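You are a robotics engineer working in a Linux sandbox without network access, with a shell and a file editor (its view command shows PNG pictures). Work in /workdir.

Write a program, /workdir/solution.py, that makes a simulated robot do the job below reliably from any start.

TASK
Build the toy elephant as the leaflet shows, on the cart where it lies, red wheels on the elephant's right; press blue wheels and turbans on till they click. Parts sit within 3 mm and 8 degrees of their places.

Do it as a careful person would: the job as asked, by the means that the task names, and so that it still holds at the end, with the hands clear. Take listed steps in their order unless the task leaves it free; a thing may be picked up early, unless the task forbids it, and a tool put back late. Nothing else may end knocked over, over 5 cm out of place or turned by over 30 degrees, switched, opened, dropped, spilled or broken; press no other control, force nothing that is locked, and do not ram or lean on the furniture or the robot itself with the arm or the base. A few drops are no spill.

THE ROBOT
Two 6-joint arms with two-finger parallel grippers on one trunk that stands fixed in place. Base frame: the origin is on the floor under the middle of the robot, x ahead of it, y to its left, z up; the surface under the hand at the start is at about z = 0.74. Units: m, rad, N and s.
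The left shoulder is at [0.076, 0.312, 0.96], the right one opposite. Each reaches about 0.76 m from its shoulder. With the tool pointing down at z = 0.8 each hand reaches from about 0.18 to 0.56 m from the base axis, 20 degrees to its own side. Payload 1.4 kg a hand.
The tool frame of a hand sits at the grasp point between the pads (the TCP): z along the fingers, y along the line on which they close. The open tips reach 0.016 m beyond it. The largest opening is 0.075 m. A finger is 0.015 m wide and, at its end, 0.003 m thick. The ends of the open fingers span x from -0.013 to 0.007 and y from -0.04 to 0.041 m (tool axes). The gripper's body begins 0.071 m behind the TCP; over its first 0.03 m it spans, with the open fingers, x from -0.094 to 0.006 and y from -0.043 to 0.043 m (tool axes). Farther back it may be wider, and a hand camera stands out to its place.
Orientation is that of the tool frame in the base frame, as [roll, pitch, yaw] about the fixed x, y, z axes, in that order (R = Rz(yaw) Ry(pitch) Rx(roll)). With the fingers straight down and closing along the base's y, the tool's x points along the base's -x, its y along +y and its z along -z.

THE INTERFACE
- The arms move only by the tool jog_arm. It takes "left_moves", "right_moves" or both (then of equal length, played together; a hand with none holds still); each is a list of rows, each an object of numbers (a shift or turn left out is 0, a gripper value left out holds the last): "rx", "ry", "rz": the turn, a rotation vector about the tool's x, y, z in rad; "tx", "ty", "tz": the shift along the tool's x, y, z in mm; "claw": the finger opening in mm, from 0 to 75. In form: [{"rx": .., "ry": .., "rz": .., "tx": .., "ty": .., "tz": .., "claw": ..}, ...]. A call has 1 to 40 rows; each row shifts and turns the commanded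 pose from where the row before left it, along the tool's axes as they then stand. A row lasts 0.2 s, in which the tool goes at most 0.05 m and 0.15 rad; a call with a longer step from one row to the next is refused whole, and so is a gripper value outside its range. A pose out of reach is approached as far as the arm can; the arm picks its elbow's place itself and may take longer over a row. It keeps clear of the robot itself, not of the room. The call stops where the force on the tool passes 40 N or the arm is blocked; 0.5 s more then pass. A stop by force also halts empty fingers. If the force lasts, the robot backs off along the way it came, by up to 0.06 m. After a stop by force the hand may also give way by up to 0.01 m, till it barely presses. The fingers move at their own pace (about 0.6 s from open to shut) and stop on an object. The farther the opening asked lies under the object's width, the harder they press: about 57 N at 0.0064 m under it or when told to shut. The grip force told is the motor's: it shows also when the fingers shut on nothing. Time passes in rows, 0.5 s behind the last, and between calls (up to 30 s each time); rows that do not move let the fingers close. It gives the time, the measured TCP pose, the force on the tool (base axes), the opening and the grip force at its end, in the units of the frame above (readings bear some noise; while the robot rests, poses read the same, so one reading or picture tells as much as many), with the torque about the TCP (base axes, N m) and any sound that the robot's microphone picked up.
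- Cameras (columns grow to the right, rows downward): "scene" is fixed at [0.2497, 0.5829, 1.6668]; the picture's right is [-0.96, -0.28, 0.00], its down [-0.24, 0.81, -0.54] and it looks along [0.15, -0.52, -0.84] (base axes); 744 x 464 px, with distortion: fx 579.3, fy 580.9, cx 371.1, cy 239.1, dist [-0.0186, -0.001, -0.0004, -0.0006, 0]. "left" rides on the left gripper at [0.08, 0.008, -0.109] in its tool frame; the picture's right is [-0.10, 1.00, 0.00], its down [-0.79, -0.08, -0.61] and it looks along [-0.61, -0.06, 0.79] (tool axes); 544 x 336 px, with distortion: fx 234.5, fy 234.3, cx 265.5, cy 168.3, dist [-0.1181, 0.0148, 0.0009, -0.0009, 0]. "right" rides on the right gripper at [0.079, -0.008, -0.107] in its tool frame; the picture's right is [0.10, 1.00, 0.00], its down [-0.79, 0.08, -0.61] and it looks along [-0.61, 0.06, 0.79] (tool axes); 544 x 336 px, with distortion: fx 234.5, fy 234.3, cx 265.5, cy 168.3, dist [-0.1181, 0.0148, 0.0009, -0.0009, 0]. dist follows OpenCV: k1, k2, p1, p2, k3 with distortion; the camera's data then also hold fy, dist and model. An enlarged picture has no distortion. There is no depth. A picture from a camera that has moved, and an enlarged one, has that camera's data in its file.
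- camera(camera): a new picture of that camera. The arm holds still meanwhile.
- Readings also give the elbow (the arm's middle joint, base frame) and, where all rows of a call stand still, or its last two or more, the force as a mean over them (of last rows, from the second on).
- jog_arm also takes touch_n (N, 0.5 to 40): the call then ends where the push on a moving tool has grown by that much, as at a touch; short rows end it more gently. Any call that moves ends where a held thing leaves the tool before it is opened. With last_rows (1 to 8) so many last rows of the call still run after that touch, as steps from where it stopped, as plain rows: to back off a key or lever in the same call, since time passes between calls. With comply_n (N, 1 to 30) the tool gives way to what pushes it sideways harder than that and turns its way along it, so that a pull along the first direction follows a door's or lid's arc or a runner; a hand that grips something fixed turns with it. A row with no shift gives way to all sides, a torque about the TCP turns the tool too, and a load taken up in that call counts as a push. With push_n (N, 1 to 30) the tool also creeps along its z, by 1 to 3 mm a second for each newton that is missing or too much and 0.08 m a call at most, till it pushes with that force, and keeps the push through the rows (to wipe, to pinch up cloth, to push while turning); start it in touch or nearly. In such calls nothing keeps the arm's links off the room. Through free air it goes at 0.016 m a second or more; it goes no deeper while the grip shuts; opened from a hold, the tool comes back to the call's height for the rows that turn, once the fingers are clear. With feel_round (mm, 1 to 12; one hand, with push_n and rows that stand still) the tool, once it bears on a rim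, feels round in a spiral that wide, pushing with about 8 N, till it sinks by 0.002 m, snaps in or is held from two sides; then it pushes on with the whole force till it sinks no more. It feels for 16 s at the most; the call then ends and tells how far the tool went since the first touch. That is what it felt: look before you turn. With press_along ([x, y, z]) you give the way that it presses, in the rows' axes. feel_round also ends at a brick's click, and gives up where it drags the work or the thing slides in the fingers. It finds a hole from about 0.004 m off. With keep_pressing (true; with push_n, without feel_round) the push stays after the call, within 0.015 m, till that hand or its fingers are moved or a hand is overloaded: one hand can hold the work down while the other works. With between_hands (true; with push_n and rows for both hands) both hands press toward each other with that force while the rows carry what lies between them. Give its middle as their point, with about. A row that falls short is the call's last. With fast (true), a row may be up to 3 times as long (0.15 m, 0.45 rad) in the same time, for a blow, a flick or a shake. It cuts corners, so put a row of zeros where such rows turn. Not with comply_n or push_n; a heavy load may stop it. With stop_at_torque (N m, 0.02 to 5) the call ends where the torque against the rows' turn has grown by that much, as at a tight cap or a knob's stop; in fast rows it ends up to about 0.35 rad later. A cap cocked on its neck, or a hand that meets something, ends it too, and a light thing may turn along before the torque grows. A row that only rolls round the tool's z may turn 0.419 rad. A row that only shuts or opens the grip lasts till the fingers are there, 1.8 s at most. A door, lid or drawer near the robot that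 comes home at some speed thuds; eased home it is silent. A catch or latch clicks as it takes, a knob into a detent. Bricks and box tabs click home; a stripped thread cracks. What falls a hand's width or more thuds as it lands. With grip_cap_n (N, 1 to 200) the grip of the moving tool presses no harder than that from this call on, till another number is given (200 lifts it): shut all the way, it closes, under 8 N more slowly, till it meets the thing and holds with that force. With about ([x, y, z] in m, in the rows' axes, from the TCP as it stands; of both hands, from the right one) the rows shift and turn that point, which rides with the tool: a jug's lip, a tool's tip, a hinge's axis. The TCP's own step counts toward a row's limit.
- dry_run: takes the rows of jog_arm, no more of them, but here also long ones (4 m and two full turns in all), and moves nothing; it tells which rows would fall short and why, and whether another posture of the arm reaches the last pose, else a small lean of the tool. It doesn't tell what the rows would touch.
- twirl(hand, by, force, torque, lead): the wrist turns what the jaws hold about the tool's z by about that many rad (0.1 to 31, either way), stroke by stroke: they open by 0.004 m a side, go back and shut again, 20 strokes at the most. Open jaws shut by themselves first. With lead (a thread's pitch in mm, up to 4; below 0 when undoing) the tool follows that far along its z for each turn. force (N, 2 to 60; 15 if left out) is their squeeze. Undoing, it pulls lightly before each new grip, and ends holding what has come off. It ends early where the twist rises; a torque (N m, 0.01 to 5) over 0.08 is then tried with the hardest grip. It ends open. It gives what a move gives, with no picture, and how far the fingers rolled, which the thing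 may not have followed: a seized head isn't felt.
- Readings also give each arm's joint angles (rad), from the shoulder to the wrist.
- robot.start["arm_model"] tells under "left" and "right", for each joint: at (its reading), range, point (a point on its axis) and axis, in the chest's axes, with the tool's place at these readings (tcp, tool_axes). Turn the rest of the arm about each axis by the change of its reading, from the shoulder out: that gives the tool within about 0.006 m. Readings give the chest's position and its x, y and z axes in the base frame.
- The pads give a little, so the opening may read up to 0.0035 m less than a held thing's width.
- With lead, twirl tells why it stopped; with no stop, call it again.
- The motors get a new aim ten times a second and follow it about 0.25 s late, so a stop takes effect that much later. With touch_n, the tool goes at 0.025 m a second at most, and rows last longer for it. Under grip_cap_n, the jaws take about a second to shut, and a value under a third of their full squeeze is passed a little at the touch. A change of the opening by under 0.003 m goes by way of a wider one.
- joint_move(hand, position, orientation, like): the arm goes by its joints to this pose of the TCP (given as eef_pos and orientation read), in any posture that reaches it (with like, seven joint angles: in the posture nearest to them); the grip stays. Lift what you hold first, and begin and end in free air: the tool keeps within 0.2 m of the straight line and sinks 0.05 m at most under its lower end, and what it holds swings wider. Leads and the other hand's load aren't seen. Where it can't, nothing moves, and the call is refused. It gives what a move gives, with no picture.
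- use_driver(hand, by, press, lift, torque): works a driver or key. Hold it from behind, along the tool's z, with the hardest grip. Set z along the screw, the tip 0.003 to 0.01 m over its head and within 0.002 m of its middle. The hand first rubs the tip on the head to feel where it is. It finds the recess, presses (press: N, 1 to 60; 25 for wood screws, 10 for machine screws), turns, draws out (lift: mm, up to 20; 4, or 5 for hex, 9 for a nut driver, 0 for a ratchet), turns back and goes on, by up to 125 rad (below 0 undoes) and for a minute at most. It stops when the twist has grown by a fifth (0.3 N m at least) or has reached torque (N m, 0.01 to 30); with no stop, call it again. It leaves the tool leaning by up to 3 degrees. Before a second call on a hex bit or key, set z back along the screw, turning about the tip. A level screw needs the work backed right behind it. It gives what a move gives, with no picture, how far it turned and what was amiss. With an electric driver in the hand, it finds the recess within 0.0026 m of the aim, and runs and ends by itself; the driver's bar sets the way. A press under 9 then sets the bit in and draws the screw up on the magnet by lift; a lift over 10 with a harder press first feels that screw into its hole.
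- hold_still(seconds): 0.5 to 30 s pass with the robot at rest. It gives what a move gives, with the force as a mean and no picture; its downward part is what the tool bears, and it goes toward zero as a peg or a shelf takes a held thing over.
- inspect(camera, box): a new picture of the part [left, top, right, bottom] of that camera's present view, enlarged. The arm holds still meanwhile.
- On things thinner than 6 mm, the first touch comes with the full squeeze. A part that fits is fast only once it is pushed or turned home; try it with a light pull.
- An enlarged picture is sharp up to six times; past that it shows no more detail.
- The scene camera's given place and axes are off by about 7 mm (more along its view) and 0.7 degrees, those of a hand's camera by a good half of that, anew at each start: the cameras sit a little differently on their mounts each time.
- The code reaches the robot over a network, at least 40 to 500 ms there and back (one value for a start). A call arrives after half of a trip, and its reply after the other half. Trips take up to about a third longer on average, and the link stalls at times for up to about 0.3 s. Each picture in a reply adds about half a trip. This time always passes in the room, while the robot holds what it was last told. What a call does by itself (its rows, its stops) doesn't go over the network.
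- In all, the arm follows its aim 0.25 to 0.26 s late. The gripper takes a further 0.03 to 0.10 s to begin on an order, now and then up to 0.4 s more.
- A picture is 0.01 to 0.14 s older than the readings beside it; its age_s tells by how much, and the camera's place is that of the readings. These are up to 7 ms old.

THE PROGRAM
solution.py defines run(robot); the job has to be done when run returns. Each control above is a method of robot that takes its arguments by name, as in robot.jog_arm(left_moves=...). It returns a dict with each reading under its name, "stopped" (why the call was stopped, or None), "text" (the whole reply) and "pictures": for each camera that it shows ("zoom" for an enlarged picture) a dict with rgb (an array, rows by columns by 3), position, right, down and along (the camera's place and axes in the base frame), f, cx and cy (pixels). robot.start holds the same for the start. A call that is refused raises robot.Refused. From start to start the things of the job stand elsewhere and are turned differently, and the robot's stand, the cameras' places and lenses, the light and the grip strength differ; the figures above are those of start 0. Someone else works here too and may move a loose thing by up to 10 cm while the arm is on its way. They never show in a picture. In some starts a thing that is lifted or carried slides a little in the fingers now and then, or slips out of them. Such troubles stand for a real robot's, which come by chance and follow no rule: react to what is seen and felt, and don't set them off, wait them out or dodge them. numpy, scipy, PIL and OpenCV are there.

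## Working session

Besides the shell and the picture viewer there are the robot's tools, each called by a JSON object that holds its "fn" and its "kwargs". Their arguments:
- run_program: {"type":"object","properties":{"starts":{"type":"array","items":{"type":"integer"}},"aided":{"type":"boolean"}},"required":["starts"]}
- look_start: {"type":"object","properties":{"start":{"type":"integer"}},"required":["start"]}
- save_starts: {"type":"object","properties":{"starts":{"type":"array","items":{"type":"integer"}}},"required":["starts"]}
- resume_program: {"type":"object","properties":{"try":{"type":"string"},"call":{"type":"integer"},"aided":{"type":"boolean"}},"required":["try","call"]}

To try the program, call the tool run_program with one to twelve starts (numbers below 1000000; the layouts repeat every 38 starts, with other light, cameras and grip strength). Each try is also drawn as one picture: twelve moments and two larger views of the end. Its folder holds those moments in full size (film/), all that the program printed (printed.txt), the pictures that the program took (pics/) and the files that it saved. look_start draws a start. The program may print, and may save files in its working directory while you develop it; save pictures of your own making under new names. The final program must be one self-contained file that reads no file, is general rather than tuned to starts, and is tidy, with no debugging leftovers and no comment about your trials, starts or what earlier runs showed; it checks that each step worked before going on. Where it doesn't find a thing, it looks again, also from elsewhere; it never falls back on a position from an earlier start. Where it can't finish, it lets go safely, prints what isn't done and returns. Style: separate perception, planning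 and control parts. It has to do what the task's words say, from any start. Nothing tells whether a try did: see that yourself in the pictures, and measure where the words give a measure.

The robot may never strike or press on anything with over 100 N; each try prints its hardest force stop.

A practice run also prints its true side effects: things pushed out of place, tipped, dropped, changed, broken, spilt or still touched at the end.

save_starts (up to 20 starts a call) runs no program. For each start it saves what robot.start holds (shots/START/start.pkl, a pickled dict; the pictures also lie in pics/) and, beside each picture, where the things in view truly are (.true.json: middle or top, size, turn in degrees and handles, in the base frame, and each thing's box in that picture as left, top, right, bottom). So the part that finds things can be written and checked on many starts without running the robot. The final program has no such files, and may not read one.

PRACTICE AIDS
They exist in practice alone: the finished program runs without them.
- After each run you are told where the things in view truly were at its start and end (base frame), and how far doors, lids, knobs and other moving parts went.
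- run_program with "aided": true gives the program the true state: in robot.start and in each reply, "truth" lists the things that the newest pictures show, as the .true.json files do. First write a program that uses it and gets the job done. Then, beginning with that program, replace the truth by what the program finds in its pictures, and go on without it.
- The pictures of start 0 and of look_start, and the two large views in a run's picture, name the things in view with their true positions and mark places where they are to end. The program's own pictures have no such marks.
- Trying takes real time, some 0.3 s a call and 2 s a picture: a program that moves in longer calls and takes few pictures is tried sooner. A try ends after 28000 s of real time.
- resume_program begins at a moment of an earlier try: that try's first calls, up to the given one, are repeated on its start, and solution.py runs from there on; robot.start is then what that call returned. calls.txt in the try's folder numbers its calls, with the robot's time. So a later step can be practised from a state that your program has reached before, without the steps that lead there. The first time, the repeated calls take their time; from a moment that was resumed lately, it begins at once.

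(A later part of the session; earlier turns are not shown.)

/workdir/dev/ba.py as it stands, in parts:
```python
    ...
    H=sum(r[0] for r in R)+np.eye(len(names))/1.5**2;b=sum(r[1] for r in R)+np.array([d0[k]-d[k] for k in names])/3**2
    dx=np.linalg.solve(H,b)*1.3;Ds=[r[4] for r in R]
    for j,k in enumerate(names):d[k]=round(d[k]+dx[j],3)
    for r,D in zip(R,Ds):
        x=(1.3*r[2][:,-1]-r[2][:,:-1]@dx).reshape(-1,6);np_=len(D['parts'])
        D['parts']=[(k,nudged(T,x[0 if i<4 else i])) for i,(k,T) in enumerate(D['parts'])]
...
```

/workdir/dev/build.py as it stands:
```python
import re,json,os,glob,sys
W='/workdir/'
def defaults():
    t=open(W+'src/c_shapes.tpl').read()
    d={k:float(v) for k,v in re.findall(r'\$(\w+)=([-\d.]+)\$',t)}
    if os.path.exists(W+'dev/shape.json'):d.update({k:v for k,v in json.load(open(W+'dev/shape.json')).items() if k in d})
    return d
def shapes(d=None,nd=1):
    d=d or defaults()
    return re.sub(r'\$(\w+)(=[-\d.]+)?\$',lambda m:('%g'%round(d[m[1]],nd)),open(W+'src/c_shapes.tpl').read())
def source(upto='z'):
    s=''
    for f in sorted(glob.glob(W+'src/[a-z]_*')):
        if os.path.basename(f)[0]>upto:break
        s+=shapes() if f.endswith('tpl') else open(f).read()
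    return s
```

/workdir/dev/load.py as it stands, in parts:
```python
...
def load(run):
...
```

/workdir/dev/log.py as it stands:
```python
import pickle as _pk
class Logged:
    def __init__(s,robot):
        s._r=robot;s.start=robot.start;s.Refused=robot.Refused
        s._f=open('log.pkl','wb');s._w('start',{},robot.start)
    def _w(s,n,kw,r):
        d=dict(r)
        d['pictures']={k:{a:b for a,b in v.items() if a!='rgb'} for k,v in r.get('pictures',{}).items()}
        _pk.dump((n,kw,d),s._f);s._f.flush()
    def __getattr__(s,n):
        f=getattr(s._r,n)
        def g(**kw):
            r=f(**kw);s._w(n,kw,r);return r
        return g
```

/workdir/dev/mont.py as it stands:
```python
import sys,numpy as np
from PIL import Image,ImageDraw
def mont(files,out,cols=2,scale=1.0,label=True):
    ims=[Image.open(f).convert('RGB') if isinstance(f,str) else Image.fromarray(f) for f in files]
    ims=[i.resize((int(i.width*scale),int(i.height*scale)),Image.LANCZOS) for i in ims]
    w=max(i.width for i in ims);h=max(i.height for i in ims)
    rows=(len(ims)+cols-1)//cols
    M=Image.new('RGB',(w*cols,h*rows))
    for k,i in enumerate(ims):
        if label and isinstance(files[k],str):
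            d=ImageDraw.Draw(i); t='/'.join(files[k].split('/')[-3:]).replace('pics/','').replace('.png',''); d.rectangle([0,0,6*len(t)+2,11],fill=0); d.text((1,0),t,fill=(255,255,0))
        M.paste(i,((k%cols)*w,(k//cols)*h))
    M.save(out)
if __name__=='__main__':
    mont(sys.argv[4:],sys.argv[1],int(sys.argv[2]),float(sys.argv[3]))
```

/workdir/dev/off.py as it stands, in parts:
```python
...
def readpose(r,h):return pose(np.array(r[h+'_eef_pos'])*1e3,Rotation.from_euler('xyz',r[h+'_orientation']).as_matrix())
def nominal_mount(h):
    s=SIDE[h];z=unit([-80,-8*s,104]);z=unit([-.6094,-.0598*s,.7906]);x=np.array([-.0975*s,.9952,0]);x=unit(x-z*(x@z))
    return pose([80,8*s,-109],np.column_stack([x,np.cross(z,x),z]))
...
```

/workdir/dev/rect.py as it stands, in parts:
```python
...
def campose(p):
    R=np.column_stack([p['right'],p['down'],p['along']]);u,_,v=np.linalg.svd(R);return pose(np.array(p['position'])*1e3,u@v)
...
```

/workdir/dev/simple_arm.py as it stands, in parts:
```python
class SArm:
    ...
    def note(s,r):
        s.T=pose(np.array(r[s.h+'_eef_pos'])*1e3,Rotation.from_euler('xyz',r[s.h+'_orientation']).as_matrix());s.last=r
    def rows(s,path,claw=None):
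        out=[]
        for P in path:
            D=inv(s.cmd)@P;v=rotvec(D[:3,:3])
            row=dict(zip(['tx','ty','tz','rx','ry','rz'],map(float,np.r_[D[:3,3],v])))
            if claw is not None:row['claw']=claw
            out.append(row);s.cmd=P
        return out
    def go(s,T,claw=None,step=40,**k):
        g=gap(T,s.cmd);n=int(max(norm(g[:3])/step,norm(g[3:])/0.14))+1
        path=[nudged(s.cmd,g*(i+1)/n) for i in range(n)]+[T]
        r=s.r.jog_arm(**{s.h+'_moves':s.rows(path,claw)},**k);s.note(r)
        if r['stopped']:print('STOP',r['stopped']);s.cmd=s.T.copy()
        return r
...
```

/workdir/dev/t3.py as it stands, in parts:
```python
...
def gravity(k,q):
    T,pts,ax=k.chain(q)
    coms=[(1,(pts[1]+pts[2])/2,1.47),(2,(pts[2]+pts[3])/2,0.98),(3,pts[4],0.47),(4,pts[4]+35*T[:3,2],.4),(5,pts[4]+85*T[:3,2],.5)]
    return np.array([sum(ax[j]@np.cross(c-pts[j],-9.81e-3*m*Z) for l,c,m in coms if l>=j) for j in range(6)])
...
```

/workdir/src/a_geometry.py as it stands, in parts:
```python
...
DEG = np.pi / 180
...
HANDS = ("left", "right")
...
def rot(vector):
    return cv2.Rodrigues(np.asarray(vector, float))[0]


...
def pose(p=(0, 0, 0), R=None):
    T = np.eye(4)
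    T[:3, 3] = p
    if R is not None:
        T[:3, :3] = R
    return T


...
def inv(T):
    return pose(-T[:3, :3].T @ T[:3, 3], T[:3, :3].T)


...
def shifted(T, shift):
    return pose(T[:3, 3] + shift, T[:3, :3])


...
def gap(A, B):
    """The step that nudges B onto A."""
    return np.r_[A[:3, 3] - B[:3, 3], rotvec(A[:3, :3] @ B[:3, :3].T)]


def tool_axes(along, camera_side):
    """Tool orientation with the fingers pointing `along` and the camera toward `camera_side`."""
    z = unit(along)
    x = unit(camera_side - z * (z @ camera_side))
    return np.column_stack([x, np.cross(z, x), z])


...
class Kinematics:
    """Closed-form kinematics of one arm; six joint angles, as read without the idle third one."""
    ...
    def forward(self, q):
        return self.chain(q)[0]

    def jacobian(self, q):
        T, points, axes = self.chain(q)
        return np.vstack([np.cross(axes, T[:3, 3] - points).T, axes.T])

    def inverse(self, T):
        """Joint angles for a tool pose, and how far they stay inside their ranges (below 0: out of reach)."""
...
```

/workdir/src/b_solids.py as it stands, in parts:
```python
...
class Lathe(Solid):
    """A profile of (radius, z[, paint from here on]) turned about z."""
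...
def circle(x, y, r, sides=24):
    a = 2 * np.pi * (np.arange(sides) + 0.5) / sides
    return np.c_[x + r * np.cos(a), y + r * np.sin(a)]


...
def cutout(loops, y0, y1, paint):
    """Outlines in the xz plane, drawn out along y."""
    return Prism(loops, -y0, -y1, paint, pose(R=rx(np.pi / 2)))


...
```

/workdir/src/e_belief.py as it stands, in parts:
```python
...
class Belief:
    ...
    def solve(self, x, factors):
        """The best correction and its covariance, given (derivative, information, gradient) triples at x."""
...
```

View /workdir/tmp/a.png

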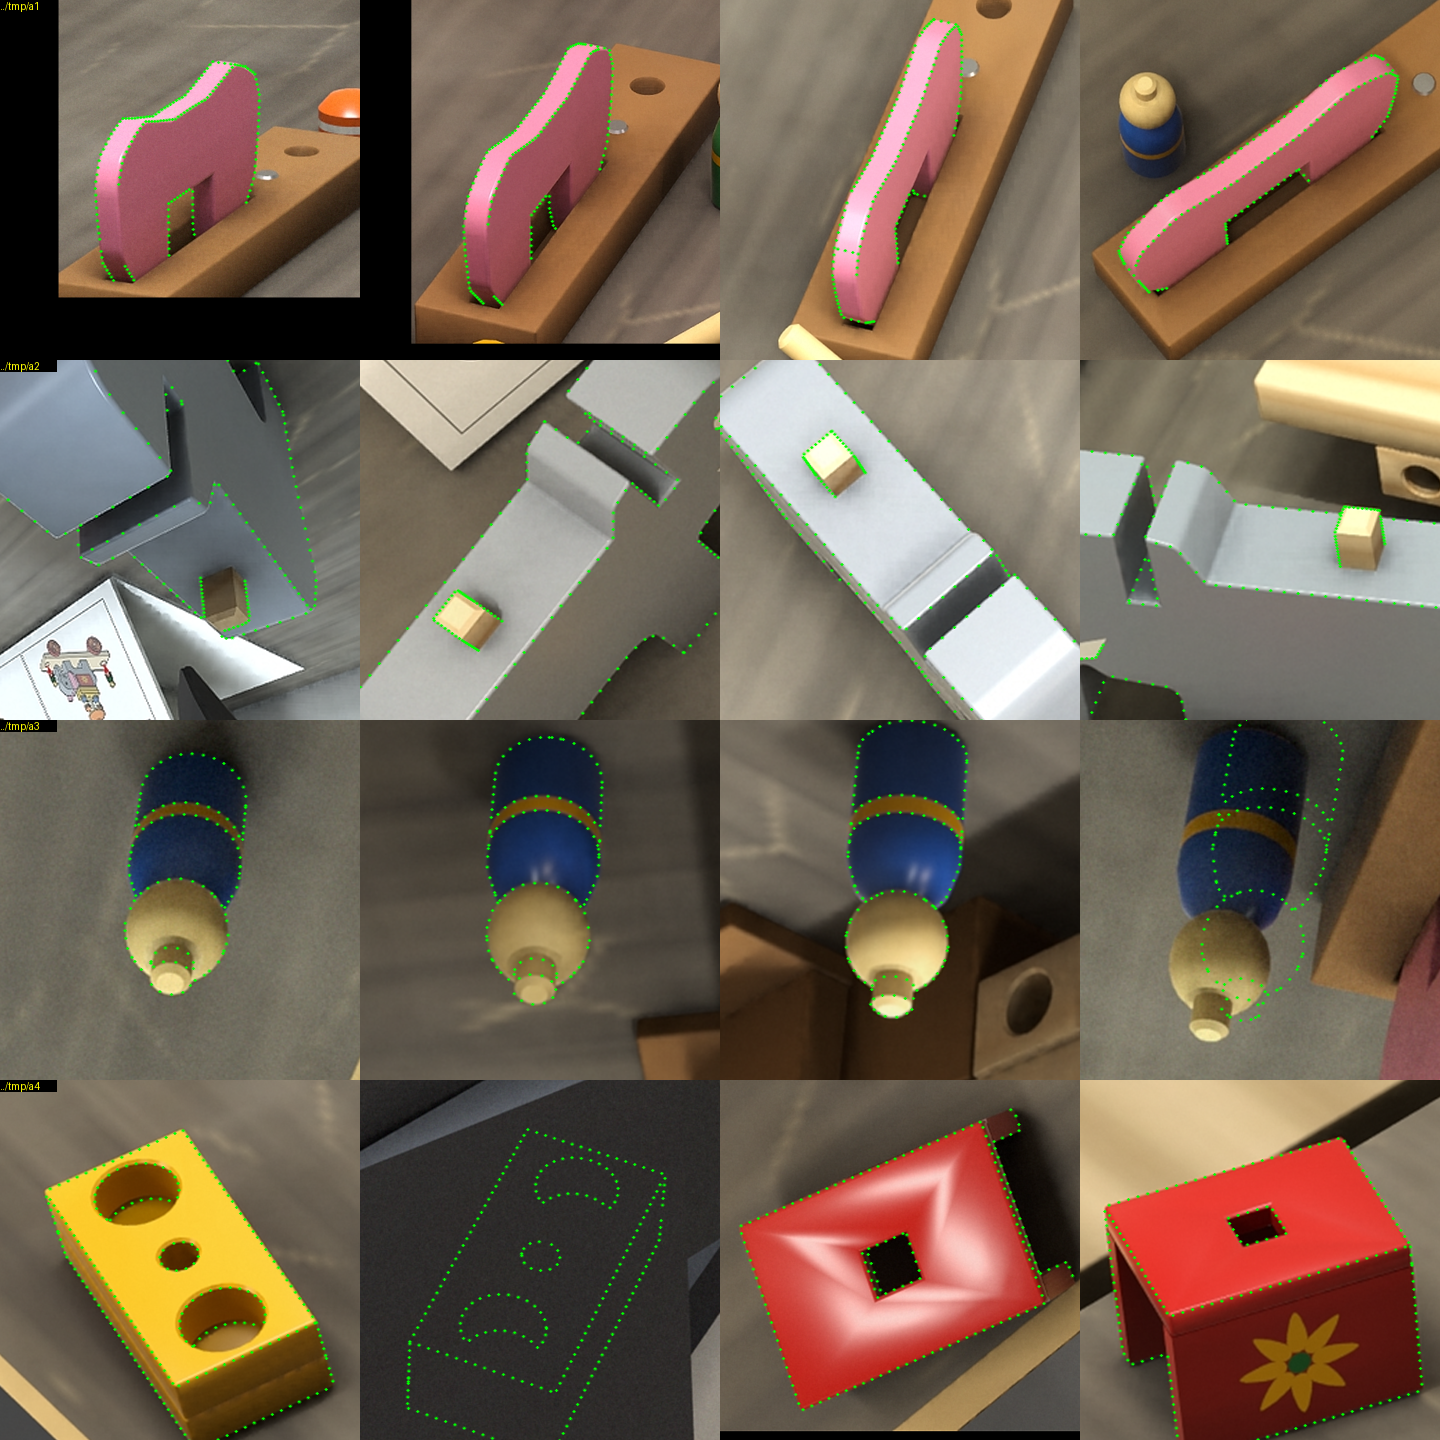

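```bash
cd /workdir/dev && python - <<'EOF'
import json,re
t=open('/workdir/src/c_shapes.tpl').read()
old=t[t.index('def turban_shape'):t.index('def parasol_shape')]
t=t.replace(old,'''def turban_shape():
    return [Lathe([(0, 5, "orange"), (3.2, 5), (3.2, 0), ($tb_r0=9$, 0), ($tb_r=10.5$, $tb_z0=3$), ($tb_r$, $tb_z1=4.8$, "white"),
                   ($tb_r$, $tb_z2=7.3$, "orange"), ($tb_r$, $tb_z3=10$), (8, $tb_z4=13$), (4, $tb_z5=15.2$), (0, $tb_z6=16$)])]


''')
t=t.replace('''circle(x, $ax_z=27.5$, $ax_r=6$, 16)], -$bb_y=28$, $bb_y$, "pine"))
''','''circle(x, $ax_z=27.5$, 6.6, 16)], -$bb_y=28$, $bb_y$, "pine"))
        shape.append(cutout([circle(x, $ax_z$, 6.8, 16)], -$ax_y=28.8$, $ax_y$, "pine"))
        shape.append(cutout([circle(x, $ax_z$, $ax_r=5.6$, 16)], -$ax_y2=28.9$, $ax_y2$, "black"))
''')
t=t.replace('($ps_r0=25$, $ps_z0$), ($ps_r1=28$,','($ps_r1=28$, $ps_z0$), ($ps_r1$,')
open('/workdir/src/c_shapes.tpl','w').write(t)
d=json.load(open('/workdir/dev/shape.json'))
d.update(ax_z=27.5,ax_r=5.6,tb_r0=9,tb_z0=3,tb_z1=4.8,tb_z2=7.3,wh_hub=3.8,fk_i=5.8,ea_b=21,ea_c=31,ea_d=38.5,el_aa=36)
json.dump(d,open('/workdir/dev/shape.json','w'))
s=open('ba.py').read()
s=s.replace("dx=np.linalg.solve(H,b)*1.3;","H=H+np.diag([1e9*(k in 'ax_y ax_y2 tb_z0 ea_b ea_c ea_d fk_i wh_hub'.split()) for k in names]);dx=np.linalg.solve(H,b);").replace("x=(1.3*r[2]","x=(r[2]")
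open('ba.py','w').write(s)
EOF
time python ba.py .35 .3 .25 .25; python shp.py turban 4 0,0,8 16 ../tmp/a1.png; python shp.py cart 2 -80,30,30 25 ../tmp/b1.png;python shp.py axle 2 0,0,72 18 ../tmp/b2.png;  python - <<'EOF'
import cv2,numpy as np
a=[cv2.imread(f'/workdir/tmp/b{i}.png')[:,:720] for i in (1,2)]
cv2.imwrite('/workdir/tmp/a2.png',np.hstack(a))
EOF
python mont.py ../tmp/a.png 1 .8 ../tmp/a[12].png
```

```text
0.35 3.26 el_aa 
0.3 1.81 el_aa 
0.25 0.97 f_x9 
0.25 0.76 f_x9 cart:0.71/0.21 axle:0.73/0.13 wheel:0.63/0.15 elephant:0.58/0.21 ears:0.70/0.18 saddle:0.58/0.19 seat:0.70/0.20 rider:0.66/0.17 turban:0.78/0.16 parasol:0.61/0.13 guard:0.67/0.18 0:0.75/0.14 1:0.68/0.16 2:0.70/0.14 3:0.76/0.13 ('f', -1):0.65/0.26 ('f', 1):0.68/0.25
cr_l=134.1 cr_w=59.4 deck0=39.0 ch_y=34.2? ch_l=59.6 ch_w=11.5? ch_h=48.4 ft_y=49.8 ft_h=5.3 ar_x=-75.0 ar_y=200.1 ar_l=139.8 ar_w=111.8 ar_h=11.5 sl_l=42.6 sl_w=15.1 fk_x=11.9 fk_h=29.8 fk_i=5.8 fk_y0=178.1 fk_y1=188.0 wr_x=-75.1 wr_y=-150.0 wr_l=139.8 wr_w=39.8 wr_h=11.5 er_x=100.1 er_y=-215.2 er_w=35.8 er_l=149.8 er_h=15.4 er_hy=-270.4 er_hr=5.1 pk_x=33.2 pk_l=27.8 pk_w=29.7 gh_x=113.1 gh_r=10.2 deck_w=59.8 deck1=47.4 deck2=53.1 ax_x=80.1 bb_z=30.2 bb_l=25.5 ax_z=27.8 bb_y=29.9 ax_y=28.8 ax_r=5.7 ax_y2=28.9 wh_r1=11.9 wh_r2=16.0 wh_r3=22.1 wh_r=23.7 wh_z=4.9 sh_r=5.2 sh_z=68.7 st_r=3.5 sh_z2=70.7? st_z=81.0 st_z2=82.5 fg_r=8.8 fg_b0=14.6 fg_b1=17.8 fg_z1=20.8 fg_r2=7.4 fg_r3=5.1 hd_r=7.9 hd_z=35.7 pg_r=3.2 pg_z=46.5 pg_z2=47.4 tb_r0=9.4 tb_r=10.4 tb_z0=3.0 tb_z1=4.8 tb_z2=7.4 tb_z3=10.4 tb_z4=13.5 tb_z5=15.6 tb_z6=16.0? ps_r=4.0 ps_z0=70.0 ps_r1=27.9 ps_z1=74.1 ps_r2=19.8? ps_z2=82.1? ps_z3=83.5 kn_r=7.0 ps_z4=88.0 kn_z=100.0 kn_z2=102.7 ft_o=45.7 ft_i=20.4 el_a=17.1? el_b=31.4 el_c=45.9? el_d=47.9? el_e=52.7? el_f=72.5? el_g=72.2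 el_h=74.6 el_i=18.5 el_j=18.0 el_k=94.2 el_l=95.5 el_m=29.2 el_n=27.2? el_o=84.3? el_p=84.0 el_q=93.3 el_r=91.0 el_s=84.4 el_t=98.9 el_top=101.5 sl_1=54.1 sl_z=77.3 sl_0=46.1 el_u=38.3 el_v=99.6 el_w=32.4 el_back=87.4 el_x=85.5 el_y=-49.9 el_z=-53.7 el_aa=30.1? peg_x=-4.0 peg_w=9.1 peg_z=100.4 peg_w2=6.8? peg_z2=101.9? tk_a=62.3? tk_b=62.1? tk_c=66.2? tk_d=54.6 tk_e=80.0? tk_f=51.7 tk_g=89.8? tk_h=57.5? tk_i=77.9? tk_j=57.6? el_hw=13.9 ey_x=74.1 ey_z=81.8 ey_r=4.3 ey_r2=2.1 ea_n=14.9 ea_z=26.4 ea_a=8.8 ea_b=21.0 ea_c=31.0 ea_d=38.5 ea_e=42.3 ea_f=45.0 ea_g=46.0 ea_h=42.9 ea_i=51.6 ea_j=54.1 ea_k=51.9 ea_l=49.2 ea_m=49.5 ea_t=3.4 sd_i=14.7 sd_z=34.4 sd_o=19.5 sd_l=26.9 sd_h=39.2 sd_q=9.8 se_x=22.5 se_r=9.4 se_r2=4.3 se_l=69.6 se_w=33.7 se_z=9.7 se_h=21.4 wh_hub=3.8 f_x0=5.0? f_x1=5.8? f_y0=1.9 f_x2=-6.3? f_xa=6.5? f_xb=6.4? f_ya=2.5 f_x3=6.0? f_yb=1.0 f_x4=6.5? f_y1=6.4 f_x5=-28.5? f_yc=0.5 f_x6=-29.0? f_y2=6.5 f_x7=6.5? f_y5=3.6? f_x8=7.4? f_y3=21.7 f_x9=-66.2? f_y6=3.8 f_x10=-66.9? f_y7=23.6?
[-0.86 -0.37  1.46 -0.03 -0.02  0.02] [2.8  2.22 2.66 0.2  0.21 0.19]
real	2m12.660s
user	3m25.589s
sys	0m6.901s
```

View /workdir/tmp/a.png

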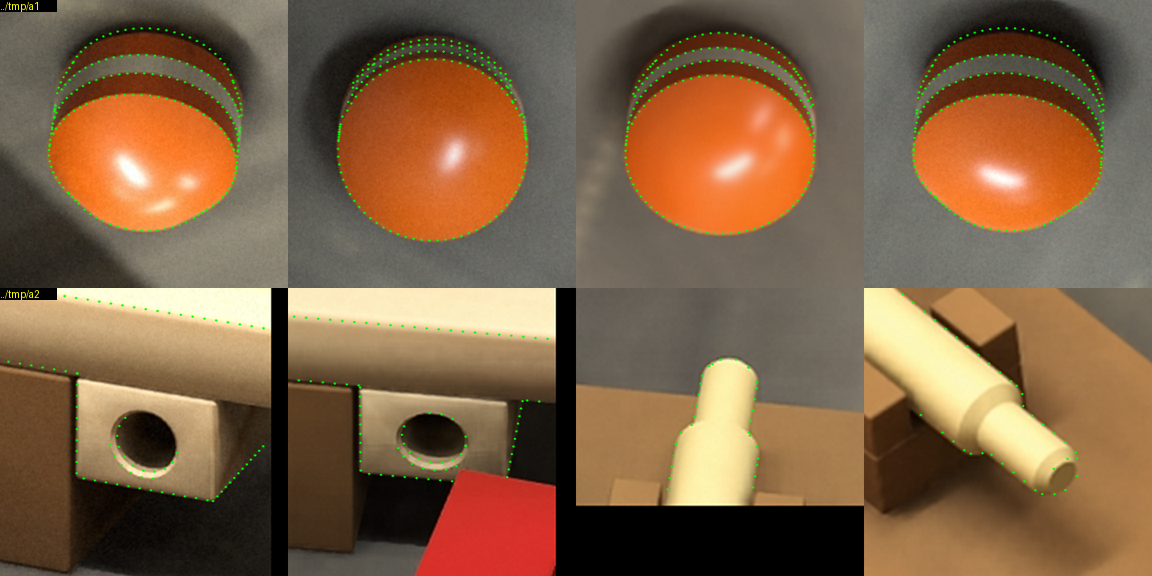

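```bash
cd /workdir/dev && python - <<'EOF'
import json
d=json.load(open('/workdir/dev/shape.json'))
d.update(tb_r0=8.6,tb_z0=2.5,el_aa=34)
json.dump(d,open('/workdir/dev/shape.json','w'))
EOF
cat > t6.py <<'EOF'
from off import *
A=[];Bq=[]
for f in sorted(glob.glob('../tmp/ba_*.pkl')):
    D=pickle.load(open(f,'rb'));L,P=load(f.split('ba_')[1][:-4]);s=L[0][2]
    for h in HANDS:
        G=inv(readpose(s,h))@campose(s['pictures'][h]);M=inv(D['M'][h]);A.append(gap(M,G));Bq.append(gap(M,nominal_mount(h)))
print(np.std(A,0)*[1,1,1,57,57,57],np.std(Bq,0)*[1,1,1,57,57,57],np.mean(A,0))
R={}
for n in range(20):
    T={}
    for f in glob.glob(f'../shots/{n}/pics/*.true.json'):
        j=json.load(open(f));j=j if isinstance(j,list) else j.get('things',j)
        for t in j:T[t['name'],tuple(t.get('centre',t.get('top',[0])))]=t
    e=[t for t in T.values() if 'cart' in t['name']][0]['centre']
    for t in T.values():
        if 'centre' in t:R.setdefault(t['name'],[]).append(np.r_[(np.array(t['centre'])-[e[0],e[1],.74])*1e3,np.array(t.get('size',[0,0,0]))*1e3,t.get('yaw',0)])
for k,v in R.items():v=np.array(v);print(k,len(v),v.min(0)[:3].round(),v.max(0)[:3].round(),v[0,3:6],v[:,6].min(),v[:,6].max())
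EOF
python t6.py
cat > /tmp/exp.py <<'EOF'
def run(robot):
    robot=Logged(robot)
    a=SArm(robot,'left');k=a.k
    T0=pose([330,420,900],tool_axes(-Z,X));a.go(T0,claw=0)
    q0=k.inverse(T0)[0];rng=np.random.default_rng(0);out=[]
    def st(T,n=1,**kw):
        r=robot.jog_arm(left_moves=a.rows([T]*n),**kw);a.note(r);out.append((T,a.T,r['left_contact_force'],r['left_torque'],r['stopped']));return r
    for amp in (0.012,):
        for t in np.r_[0:1:7j,1:-1:13j,-1:1:13j,1:0:7j]:
            st(k.forward(q0+amp*t*np.array([1,1,1,2,2,2])))
    for i in range(6):st(T0)
    q=q0.copy()
    for i in range(40):
        q=q0+.6*(q-q0)+rng.normal(size=6)*.005*np.array([1,1,1,2,2,2]);st(k.forward(q),1+i%2)
    c=np.array([t for t in robot.start['truth'] if 'cart' in t['name']][0]['centre'])*1e3
    T1=pose([c[0]-75,c[1]+170,900],tool_axes(-Z,X));a.go(T1);T1[2,3]=785;a.go(T1)
    for i in range(30):
        T1=shifted(T1,-2*Z);r=st(T1)
        if r['stopped'] or r['left_contact_force'][2]>30:break
    print(r['text'])
    for i in range(20):T1=shifted(T1,2*Z);r=st(T1)
    import pickle;pickle.dump(out,open('out.pkl','wb'))
EOF
cat ../src/a_geometry.py log.py simple_arm.py /tmp/exp.py > ../solution.py
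```

```text
[3.05 2.06 2.99 0.22 0.18 0.2 ] [2.8  2.22 2.66 0.2  0.21 0.19] [-0.81 -0.33  1.6  -0.   -0.   -0.  ]Traceback (most recent call last):
  File "/workdir/dev/t6.py", line 14, in <module>
    e=[t for t in T.values() if 'cart' in t['name']][0]['centre']
      ~~~~~~~~~~~~~~~~~~~~~~~~~~~~~~~~~~~~~~~~~~~~~~^^^
IndexError: list index out of range
```

{"fn": "run_program", "kwargs": {"starts": [0,3], "aided": true}}

```text
start 0: the program crashed; ended at 97 s after 87 calls; force stops 0; side effects: none; picture: runs/009_start0/film.png
truly, at the start (base frame, m): red wheel with axle middle [0.318, 0.28, 0.768], turned -69.0 degrees; red wheel with axle middle [0.398, 0.28, 0.768], turned -69.0 degrees; wooden elephant middle [0.558, 0.37, 0.791], turned 152.0 degrees; elephant ears middle [0.533, -0.107, 0.77], turned -90.0 degrees; red saddle middle [0.486, 0.2, 0.76], turned -45.0 degrees; yellow seat middle [0.367, 0.424, 0.751], turned 17.0 degrees; toy parasol middle [0.494, -0.017, 0.776], turned -89.0 degrees; blue rider middle [0.598, -0.087, 0.764], turned 144.0 degrees; green guard middle [0.268, -0.143, 0.762], turned 41.0 degrees; blue rider middle [0.376, 0.009, 0.764], turned -62.0 degrees; green guard middle [0.259, -0.209, 0.762], turned -109.0 degrees; blue wheel middle [0.318, -0.07, 0.768], turned 180.0 degrees; blue wheel middle [0.398, -0.07, 0.768], turned 180.0 degrees; orange turban middle [0.599, -0.033, 0.748], turned 129.0 degrees; orange turban middle [0.309, 0.019, 0.748], turned -41.0 degrees; gilt spire middle [0.273, -0.48, 0.76], turned -90.0 degrees
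truly, at the end (base frame, m): red wheel with axle middle [0.318, 0.28, 0.768], turned -69.0 degrees; red wheel with axle middle [0.398, 0.28, 0.768], turned -69.0 degrees; wooden elephant middle [0.558, 0.37, 0.791], turned 152.0 degrees; elephant ears middle [0.533, -0.107, 0.77], turned -90.0 degrees; red saddle middle [0.486, 0.2, 0.76], turned -45.0 degrees; yellow seat middle [0.367, 0.424, 0.751], turned 17.0 degrees; toy parasol middle [0.494, -0.017, 0.776], turned -89.0 degrees; blue rider middle [0.598, -0.087, 0.764], turned 144.0 degrees; green guard middle [0.268, -0.143, 0.762], turned 41.0 degrees; blue rider middle [0.376, 0.009, 0.764], turned -62.0 degrees; green guard middle [0.259, -0.209, 0.762], turned -109.0 degrees; blue wheel middle [0.318, -0.07, 0.768], turned 180.0 degrees; blue wheel middle [0.398, -0.07, 0.768], turned 180.0 degrees; orange turban middle [0.599, -0.033, 0.748], turned 129.0 degrees; orange turban middle [0.309, 0.019, 0.748], turned -41.0 degrees; jar middle [0.363, 0.555, 0.756], turned -90.0 degrees
Traceback (most recent call last):
  File "solution.py", line 201, in run
    c=np.array([t for t in robot.start['truth'] if 'cart' in t['name']][0]['centre'])*1e3
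               ~~~~~~~~~~~~~~~~~~~~~~~~~~~~~~~~~~~~~~~~~~~~~~~~~~~~~~~~^^^
IndexError: list index out of range

start 3: the program ran to its end; ended at 156 s after 139 calls; force stops 0; side effects: none; picture: runs/009_start3/film.png
truly, at the start (base frame, m): red wheel with axle middle [0.318, 0.28, 0.768], turned -69.0 degrees; red wheel with axle middle [0.398, 0.28, 0.768], turned -69.0 degrees; wooden elephant middle [0.579, 0.307, 0.791], turned 36.0 degrees; elephant ears middle [0.533, -0.107, 0.77], turned -90.0 degrees; red saddle middle [0.321, 0.153, 0.76], turned 172.0 degrees; yellow seat middle [0.238, 0.128, 0.751], turned -126.0 degrees; toy parasol middle [0.263, -0.341, 0.776], turned 24.0 degrees; blue rider middle [0.339, -0.239, 0.764], turned -98.0 degrees; green guard middle [0.598, -0.015, 0.762], turned -172.0 degrees; blue rider middle [0.261, -0.059, 0.764], turned 69.0 degrees; green guard middle [0.446, -0.234, 0.762], turned 52.0 degrees; blue wheel middle [0.318, -0.07, 0.768], turned 180.0 degrees; blue wheel middle [0.398, -0.07, 0.768], turned 180.0 degrees; orange turban middle [0.275, -0.206, 0.748], turned 147.0 degrees; orange turban middle [0.471, -0.282, 0.748], turned -34.0 degrees; pine toy cart middle [0.433, 0.08, 0.776], turned 180.0 degrees
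truly, at the end (base frame, m): red wheel with axle middle [0.318, 0.28, 0.768], turned -69.0 degrees; red wheel with axle middle [0.398, 0.28, 0.768], turned -69.0 degrees; wooden elephant middle [0.579, 0.307, 0.791], turned 36.0 degrees; elephant ears middle [0.533, -0.107, 0.77], turned -90.0 degrees; red saddle middle [0.321, 0.153, 0.76], turned 172.0 degrees; yellow seat middle [0.238, 0.128, 0.751], turned -126.0 degrees; toy parasol middle [0.263, -0.341, 0.776], turned 24.0 degrees; blue rider middle [0.339, -0.239, 0.764], turned -98.0 degrees; green guard middle [0.598, -0.015, 0.762], turned -172.0 degrees; blue rider middle [0.261, -0.059, 0.764], turned 69.0 degrees; green guard middle [0.446, -0.234, 0.762], turned 52.0 degrees; blue wheel middle [0.318, -0.07, 0.768], turned 180.0 degrees; blue wheel middle [0.398, -0.07, 0.768], turned 180.0 degrees; orange turban middle [0.275, -0.206, 0.748], turned 147.0 degrees; orange turban middle [0.471, -0.282, 0.748], turned -34.0 degrees; jar middle [0.363, 0.555, 0.756], turned -90.0 degrees
t: 134.6
left_eef_pos: [0.3184, 0.3374, 0.8712]
left_orientation: [3.114, -0.044, -0.761]
left_contact_force: [0.1, -0.3, 1.3]
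left_torque: [0.02, 0.01, 0.0]
left_gripper_width: 0.0
left_gripper_force: 43.1
left_joint angles: [-0.326, -0.028, 0.0, 2.309, 0.864, 1.52, 2.054]
left_elbow: [0.072, 0.304, 1.2241]
right_eef_pos: [0.2857, -0.1723, 0.9926]
right_orientation: [3.138, 0.0, -3.141]
right_contact_force: [-0.4, -0.2, 0.5]
right_torque: [-0.01, -0.01, 0.0]
right_gripper_width: 0.075
right_gripper_force: 0.0
right_joint angles: [0.44, 0.099, 0.0, 1.67, 1.37, 1.567, 0.44]
right_elbow: [0.1021, -0.2801, 1.223]
left joints allow a turn about the tool's z of: [4.363, 0.0]
chest position: [0.0, -0.0003, 0.9601]
chest axes: [[1.0, 0.0, 0.0], [0.0, 1.0, 0.0], [0.0, 0.0, 1.0]]
```

```bash
cd /workdir/dev && sed -i "s/tool_axes(-Z,X)/tool_axes(-Z,-X)/g; s/    print(r\['text'\])//" /tmp/exp.py && cat ../src/a_geometry.py log.py simple_arm.py /tmp/exp.py > ../solution.py
sed -i "s/    e=\[t for t in T.values() if 'cart' in t\['name'\]\]\[0\]\['centre'\]/    e=[np.add(t['centre'],(-.1,.187,0)) for t in T.values() if 'ears' in t['name']][0]/" t6.py; python t6.py
```

```text
[3.05 2.06 2.99 0.22 0.18 0.2 ] [2.8  2.22 2.66 0.2  0.21 0.19] [-0.81 -0.33  1.6  -0.   -0.   -0.  ]
red wheel with axle 40 [-115.  200.   28.] [-35. 200.  28.] [47. 47. 89.] -69.0 -69.0
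wooden elephant 20 [ 82. 114.  51.] [209. 318.  51.] [147.  28. 102.] -144.0 175.0
elephant ears 20 [ 100. -187.   30.] [ 100. -187.   30.] [90.  7. 53.] -90.0 -90.0
red saddle 20 [-204.   67.   20.] [173. 386.  20.] [54. 39. 40.] -164.0 172.0
yellow seat 20 [-195.   48.   11.] [166. 344.  11.] [70. 34. 22.] -129.0 178.0
toy parasol 20 [-170. -421.   35.] [228. -88.  36.] [ 56.  56. 103.] -160.0 180.0
blue rider 40 [-206. -375.   24.] [203.  93.  24.] [18. 18. 48.] -173.0 171.0
green guard 40 [-201. -367.   22.] [269.  90.  22.] [18. 18. 44.] -176.0 175.0
blue wheel 40 [-115. -150.   28.] [ -35. -150.   28.] [47. 47. 13.] -180.0 180.0
orange turban 40 [-212. -368.    8.] [264. 122.   8.] [21. 21. 16.] -177.0 170.0
gilt spire 6 [-160. -560.   20.] [-160. -560.   20.] [21. 21. 40.] -90.0 -90.0
pine toy cart 12 [-0. -0. 36.] [ 0.  0. 36.] [256.  60.  35.] -180.0 180.0
jar 2 [-70. 475.  16.] [-70. 475.  16.] [41. 41. 33.] -90.0 -90.0
```

{"fn": "run_program", "kwargs": {"starts": [3], "aided": true}}

```text
start 3: the program ran to its end; ended at 155 s after 139 calls; force stops 0; side effects: none; picture: runs/010_start3/film.png
truly, at the start (base frame, m): red wheel with axle middle [0.318, 0.28, 0.768], turned -69.0 degrees; red wheel with axle middle [0.398, 0.28, 0.768], turned -69.0 degrees; wooden elephant middle [0.579, 0.307, 0.791], turned 36.0 degrees; elephant ears middle [0.533, -0.107, 0.77], turned -90.0 degrees; red saddle middle [0.321, 0.153, 0.76], turned 172.0 degrees; yellow seat middle [0.238, 0.128, 0.751], turned -126.0 degrees; toy parasol middle [0.263, -0.341, 0.776], turned 24.0 degrees; blue rider middle [0.339, -0.239, 0.764], turned -98.0 degrees; green guard middle [0.598, -0.015, 0.762], turned -172.0 degrees; blue rider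 middle [0.261, -0.059, 0.764], turned 69.0 degrees; green guard middle [0.446, -0.234, 0.762], turned 52.0 degrees; blue wheel middle [0.318, -0.07, 0.768], turned 180.0 degrees; blue wheel middle [0.398, -0.07, 0.768], turned 180.0 degrees; orange turban middle [0.275, -0.206, 0.748], turned 147.0 degrees; orange turban middle [0.471, -0.282, 0.748], turned -34.0 degrees; pine toy cart middle [0.433, 0.08, 0.776], turned 180.0 degrees
truly, at the end (base frame, m): red wheel with axle middle [0.318, 0.28, 0.768], turned -69.0 degrees; red wheel with axle middle [0.398, 0.28, 0.768], turned -69.0 degrees; wooden elephant middle [0.579, 0.307, 0.791], turned 36.0 degrees; elephant ears middle [0.533, -0.107, 0.77], turned -90.0 degrees; red saddle middle [0.321, 0.153, 0.76], turned 172.0 degrees; yellow seat middle [0.238, 0.128, 0.751], turned -126.0 degrees; toy parasol middle [0.263, -0.341, 0.776], turned 24.0 degrees; blue rider middle [0.339, -0.239, 0.764], turned -98.0 degrees; green guard middle [0.598, -0.015, 0.762], turned -172.0 degrees; blue rider middle [0.261, -0.059, 0.764], turned 69.0 degrees; green guard middle [0.446, -0.234, 0.762], turned 52.0 degrees; blue wheel middle [0.318, -0.07, 0.768], turned 180.0 degrees; blue wheel middle [0.398, -0.07, 0.768], turned 180.0 degrees; orange turban middle [0.275, -0.206, 0.748], turned 147.0 degrees; orange turban middle [0.471, -0.282, 0.748], turned -34.0 degrees; pine toy cart middle [0.433, 0.08, 0.776], turned 180.0 degrees
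```

```bash
cd /workdir/dev && cat > plot.py <<'EOF'
import numpy as np,cv2
def plots(panels,out,cols=3,w=420,h=240):
    ims=[]
    for title,curves in panels:
        im=np.full((h,w,3),255,np.uint8);xs=np.concatenate([c[0] for c in curves]);ys=np.concatenate([c[1] for c in curves])
        x0,x1,y0,y1=xs.min(),xs.max(),ys.min(),ys.max()
        for (x,y),col in zip(curves,[(200,0,0),(0,140,0),(0,0,220),(0,0,0),(150,0,150),(0,150,150)]):
            P=np.c_[10+(np.array(x)-x0)/(x1-x0+1e-9)*(w-20),h-10-(np.array(y)-y0)/(y1-y0+1e-9)*(h-30)].astype(np.int32)
            cv2.polylines(im,[P],False,col,1,cv2.LINE_AA)
            for p in P:cv2.circle(im,tuple(map(int,p)),2,col,-1)
        cv2.putText(im,f'{title} x[{x0:.2f},{x1:.2f}] y[{y0:.2f},{y1:.2f}]',(4,13),0,.42,(0,0,0));cv2.rectangle(im,(0,0),(w-1,h-1),(150,150,150));ims.append(im)
    while len(ims)%cols:ims.append(0*ims[0])
    cv2.imwrite(out,np.vstack([np.hstack(ims[i:i+cols]) for i in range(0,len(ims),cols)]))
EOF
cat > t7.py <<'EOF'
from off import *
from plot import plots
o=pickle.load(open('../runs/010_start3/out.pkl','rb'));k=Kinematics('left')
C=np.array([k.inverse(x[0])[0] for x in o])/DEG;Q=np.array([k.inverse(x[1])[0] for x in o])/DEG;n=86;t=np.arange(n)
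P=[(f'J{j+1}',[(t,C[:n,j]-C[0,j]),(t,Q[:n,j]-C[0,j])]) for j in range(6)]
z=np.array([x[0][2,3] for x in o[n:]]);p=np.array([x[1][:3,3] for x in o[n:]]);F=np.array([x[2] for x in o[n:]])
P+=[('pos',[(z,p[:,i]-p[0,i]) for i in range(3)]),('F',[(z,F[:,i]) for i in range(3)]),('lag',[(z,(C-Q)[n:,i]) for i in (1,2,3)])]
plots(P,'../tmp/a.png')
EOF
python t7.py
```

```text
(no output)
```

View /workdir/tmp/a.png

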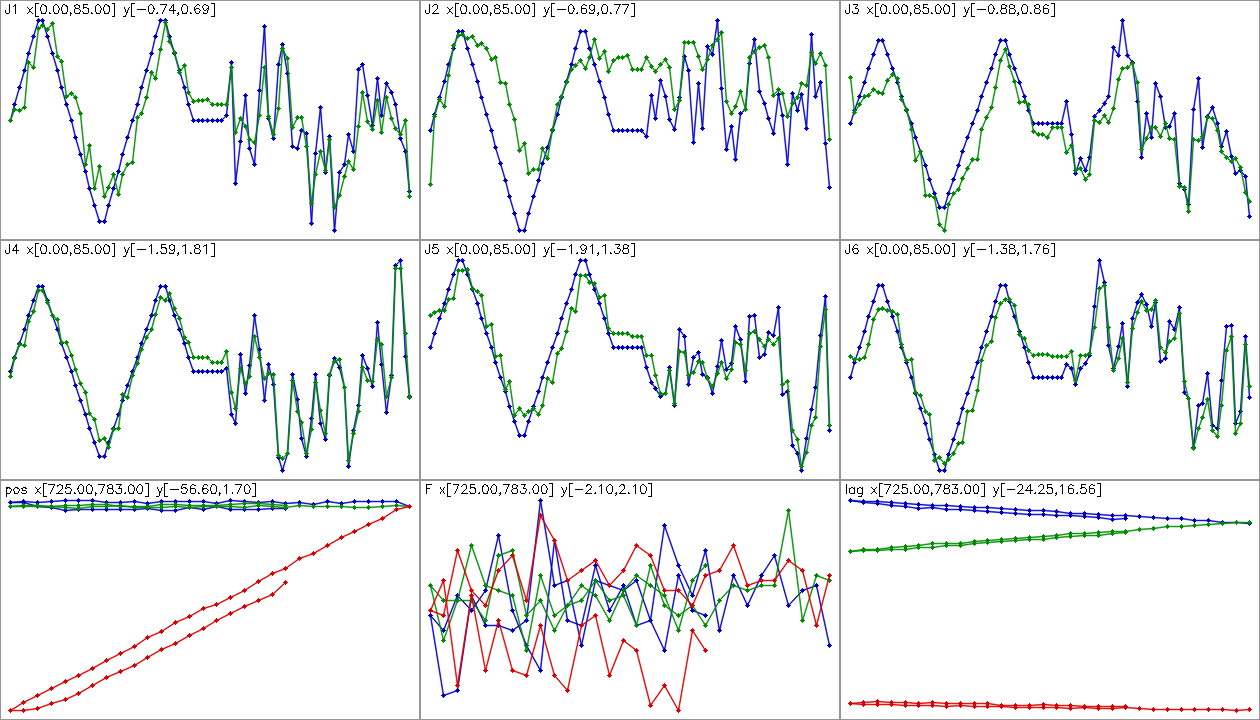

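```bash
cd /workdir/dev && cat > t8.py <<'EOF'
from t3 import *
def series(run,h):
    L,P=load(run);k=Kinematics(h);cmd=readpose(L[0][2],h);out=[];qc=k.inverse(cmd)[0]
    for n,kw,r in L[1:]:
        if n!='jog_arm' or h+'_moves' not in kw:continue
        path=[qc]
        for row in kw[h+'_moves']:
            cmd=cmd@pose([row.get(a,0) for a in('tx','ty','tz')],rot([row.get(a,0) for a in('rx','ry','rz')]));path.append(k.inverse(cmd)[0])
        qc=path[-1];q=k.inverse(readpose(r,h))[0]
        if r['stopped'] or np.abs(qc-q).max()>.04:break
        out.append((np.array(path),q,gravity(k,q)))
    return out
def states(S,eps):
    s=np.zeros(6);R=[];qp=S[0][0][0]
    for path,q,g in S:
        t=np.linspace(0,1,len(path))[:,None];p=path+(1-t)*(qp-path[0])+t*(q-path[-1]) if np.abs(q-qp).max()<.04 else path
        for d in np.diff(p,axis=0):s=s+(np.sign(d)-s)*(1-np.exp(-np.abs(d)/eps))
        R.append(s);qp=q
    return np.array(R)
for run,h in [('010_start3','left'),('006_start0','left'),('006_start2','right'),('006_start12','right'),('008_start11','left'),('008_start15','right')]:
    S=series(run,h);lag=np.array([p[-1]-q for p,q,g in S])/DEG;G=np.array([g for p,q,g in S]);print(run,h,len(S))
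    for j in range(6):
        best=None
        for eps in (.03,.06,.1,.15,.2,.3,.5,1):
            s=states(S,eps*DEG)[:,j];A=np.c_[np.ones(len(s)),s,G[:,j]-G[:,j].mean(),s*(np.abs(G[:,j])-np.abs(G[:,j]).mean())]
            c=np.linalg.solve(A.T@A+np.eye(4)*.05,A.T@lag[:,j]);e=np.std(A@c-lag[:,j])
            if best is None or e<best[0]:best=(round(e,3),eps,c,round(G[:,j].mean(),1))
        print('   ',j+1,*best)
EOF
python t8.py
python - <<'EOF'
s=open('/tmp/exp.py').read()
a=s.index('    for amp');b=s.index('    c=np.array')
s=s[:a]+s[b:]
s=s.replace("T1[2,3]=785;","T1=shifted(T1,-120*Z);")
s=s.replace("    import pickle","""    a.go(shifted(T1,5*Z))
    for kw in (dict(push_n=10),dict(push_n=20),dict(push_n=25,keep_pressing=True),{}):
        r=st(a.cmd,20 if kw else 2,**kw);print(kw,r['left_eef_pos'],r['left_contact_force'],r['stopped'],[l for l in r['text'].split('\\n') if not l.startswith(('left_','right_','chest'))])
    r=st(shifted(a.cmd,10*Z));print(r['left_eef_pos'],r['left_contact_force'],a.cmd[:3,3])
    a.go(shifted(a.cmd,60*Z));print(a.T[:3,3],a.cmd[:3,3])
    import pickle""")
open('/tmp/exp.py','w').write(s)
EOF
cat ../src/a_geometry.py log.py simple_arm.py /tmp/exp.py > ../solution.py
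```

```text
010_start3 left 139
    1 0.124 0.3 [0.04 0.14 0.   0.  ] 0.0
    2 0.184 0.2 [-0.24  0.26 -0.25  0.28] 6.8
    3 0.149 0.3 [ 0.16  0.17 -0.12 -0.33] 4.3
    4 0.137 0.5 [-0.06  0.2   0.42 -0.46] -0.0
    5 0.21 1 [ 0.13  0.52  1.86 -0.26] 0.0
    6 0.177 0.3 [ 0.11  0.22 -0.   -0.  ] -0.0
006_start0 left 44
    1 0.26 0.5 [-0.13  0.13  0.    0.  ] 0.0
    2 0.29 0.5 [-0.05  0.22  0.01  0.08] 6.6
    3 0.288 1 [-0.19  0.27  0.14 -0.16] 4.6
    4 0.284 1 [0.32 0.24 0.57 0.86] 0.1
    5 0.127 0.5 [-0.12  0.21 -0.13  0.13] -0.0
    6 0.285 1 [-0.18  0.27 -0.    0.  ] 0.0
006_start2 right 44
    1 0.169 0.06 [-0.04  0.15  0.    0.  ] 0.0
    2 0.305 0.5 [-0.1   0.35 -0.02  0.01] 7.9
    3 0.541 0.03 [ 0.05  0.19 -0.74  0.31] 4.6
    4 0.461 0.03 [ 0.02  0.2   0.38 -0.39] 0.1
    5 0.193 0.3 [-0.15  0.22 -0.16  0.48] 0.0
    6 0.219 0.15 [-0.16  0.29  0.    0.  ] 0.0
006_start12 right 44
    1 0.219 0.1 [-0.01  0.11  0.    0.  ] 0.0
    2 0.323 0.2 [0.09 0.38 0.   0.  ] 7.8
    3 0.515 1 [-0.37  0.33 -0.38 -0.12] 4.6
    4 0.34 1 [0.32 0.26 1.4  1.6 ] 0.1
    5 0.142 1 [0.03 0.24 0.18 0.11] 0.0
    6 0.29 0.03 [-0.17  0.19 -0.    0.  ] -0.0
008_start11 left 5
    1 0.141 0.03 [0.11 0.2  0.   0.  ] 0.0
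    2 0.146 0.03 [-0.12  0.52  0.2  -0.03] 5.0
    3 0.096 0.3 [ 0.11  0.36 -0.18  0.22] 4.5
    4 0.088 0.03 [-0.01  0.14  0.08 -0.12] -0.1
    5 0.215 1 [-0.03  0.19  0.01  0.03] 0.0
    6 0.2 0.03 [0.09 0.22 0.   0.  ] -0.0
008_start15 right 12
    1 0.122 0.5 [-0.08  0.13  0.    0.  ] 0.0
    2 0.225 1 [ 0.14  0.25  0.01 -0.01] 6.7
    3 0.32 0.15 [-0.17  0.28 -0.41 -0.6 ] 4.6
    4 0.223 0.03 [0.14 0.28 0.47 0.4 ] 0.2
    5 0.214 1 [-0.06  0.2   0.3  -0.02] 0.0
    6 0.195 0.03 [-0.08  0.29 -0.   -0.  ] -0.0
```

{"fn": "run_program", "kwargs": {"starts": [3], "aided": true}}

```text
start 3: the program ran to its end; ended at 80 s after 60 calls; force stops 0; side effects: none; picture: runs/011_start3/film.png
truly, at the start (base frame, m): red wheel with axle middle [0.318, 0.28, 0.768], turned -69.0 degrees; red wheel with axle middle [0.398, 0.28, 0.768], turned -69.0 degrees; wooden elephant middle [0.579, 0.307, 0.791], turned 36.0 degrees; elephant ears middle [0.533, -0.107, 0.77], turned -90.0 degrees; red saddle middle [0.321, 0.153, 0.76], turned 172.0 degrees; yellow seat middle [0.238, 0.128, 0.751], turned -126.0 degrees; toy parasol middle [0.263, -0.341, 0.776], turned 24.0 degrees; blue rider middle [0.339, -0.239, 0.764], turned -98.0 degrees; green guard middle [0.598, -0.015, 0.762], turned -172.0 degrees; blue rider middle [0.261, -0.059, 0.764], turned 69.0 degrees; green guard middle [0.446, -0.234, 0.762], turned 52.0 degrees; blue wheel middle [0.318, -0.07, 0.768], turned 180.0 degrees; blue wheel middle [0.398, -0.07, 0.768], turned 180.0 degrees; orange turban middle [0.275, -0.206, 0.748], turned 147.0 degrees; orange turban middle [0.471, -0.282, 0.748], turned -34.0 degrees; pine toy cart middle [0.433, 0.08, 0.776], turned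 180.0 degrees
truly, at the end (base frame, m): red wheel with axle middle [0.318, 0.28, 0.768], turned -69.0 degrees; red wheel with axle middle [0.398, 0.28, 0.768], turned -69.0 degrees; wooden elephant middle [0.579, 0.307, 0.791], turned 36.0 degrees; elephant ears middle [0.533, -0.107, 0.77], turned -90.0 degrees; red saddle middle [0.321, 0.153, 0.76], turned 172.0 degrees; yellow seat middle [0.238, 0.128, 0.751], turned -126.0 degrees; toy parasol middle [0.263, -0.341, 0.776], turned 24.0 degrees; blue rider middle [0.339, -0.239, 0.764], turned -98.0 degrees; green guard middle [0.598, -0.015, 0.762], turned -172.0 degrees; blue rider middle [0.261, -0.059, 0.764], turned 69.0 degrees; green guard middle [0.446, -0.234, 0.762], turned 52.0 degrees; blue wheel middle [0.318, -0.07, 0.768], turned 180.0 degrees; blue wheel middle [0.398, -0.07, 0.768], turned 180.0 degrees; orange turban middle [0.275, -0.206, 0.748], turned 147.0 degrees; orange turban middle [0.471, -0.282, 0.748], turned -34.0 degrees; pine toy cart middle [0.433, 0.08, 0.776], turned 180.0 degrees
{'push_n': 10} [0.3598, 0.2498, 0.7669] [-0.8, 0.7, 12.0] None ['t: 66.3', "left joints allow a turn about the tool's z of: [2.269, -1.92]"]
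{'push_n': 20} [0.36, 0.2497, 0.7666] [-2.4, 1.4, 20.6] None ['t: 71.2', "left joints allow a turn about the tool's z of: [2.269, -1.92]"]
{'push_n': 25, 'keep_pressing': True} [0.3601, 0.2497, 0.7664] [-2.7, 1.3, 25.9] None ['t: 76.0', "left joints allow a turn about the tool's z of: [2.269, -1.92]"]
{} [0.3601, 0.2497, 0.7664] [-2.3, 1.3, 25.9] None ['t: 77.3', "left joints allow a turn about the tool's z of: [2.269, -1.92]"]
[0.3574, 0.2499, 0.7667] [0.9, 0.3, 20.7] [358. 250. 775.]
[356.5 250.1 796.7] [358. 250. 835.]
```

```bash
cd /workdir/dev && cat > t7.py <<'EOF'
from off import *
from plot import plots
o=pickle.load(open('../runs/011_start3/out.pkl','rb'))[:50];k=Kinematics('left')
C=np.array([k.inverse(x[0])[0] for x in o])/DEG;Q=np.array([k.inverse(x[1])[0] for x in o])/DEG;n=0
z=np.array([x[0][2,3] for x in o[n:]]);p=np.array([x[1][:3,3] for x in o[n:]]);F=np.array([x[2] for x in o[n:]]);M=np.array([x[3] for x in o[n:]])
tau=np.array([k.jacobian(q*DEG).T@np.r_[f/1e3,m] for q,f,m in zip(Q,F,M)])
P=[('pos',[(z,p[:,i]-p[0,i]) for i in range(3)]),('F',[(z,F[:,i]) for i in range(3)]),('lag',[(z,(C-Q)[n:,i]) for i in (1,2,3)])]+[(f'tau{i+1}',[((C-Q)[:,i],-tau[:,i])]) for i in (1,2,3)]
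plots(P,'../tmp/a.png')
EOF
python t7.py
```

```text
(no output)
```

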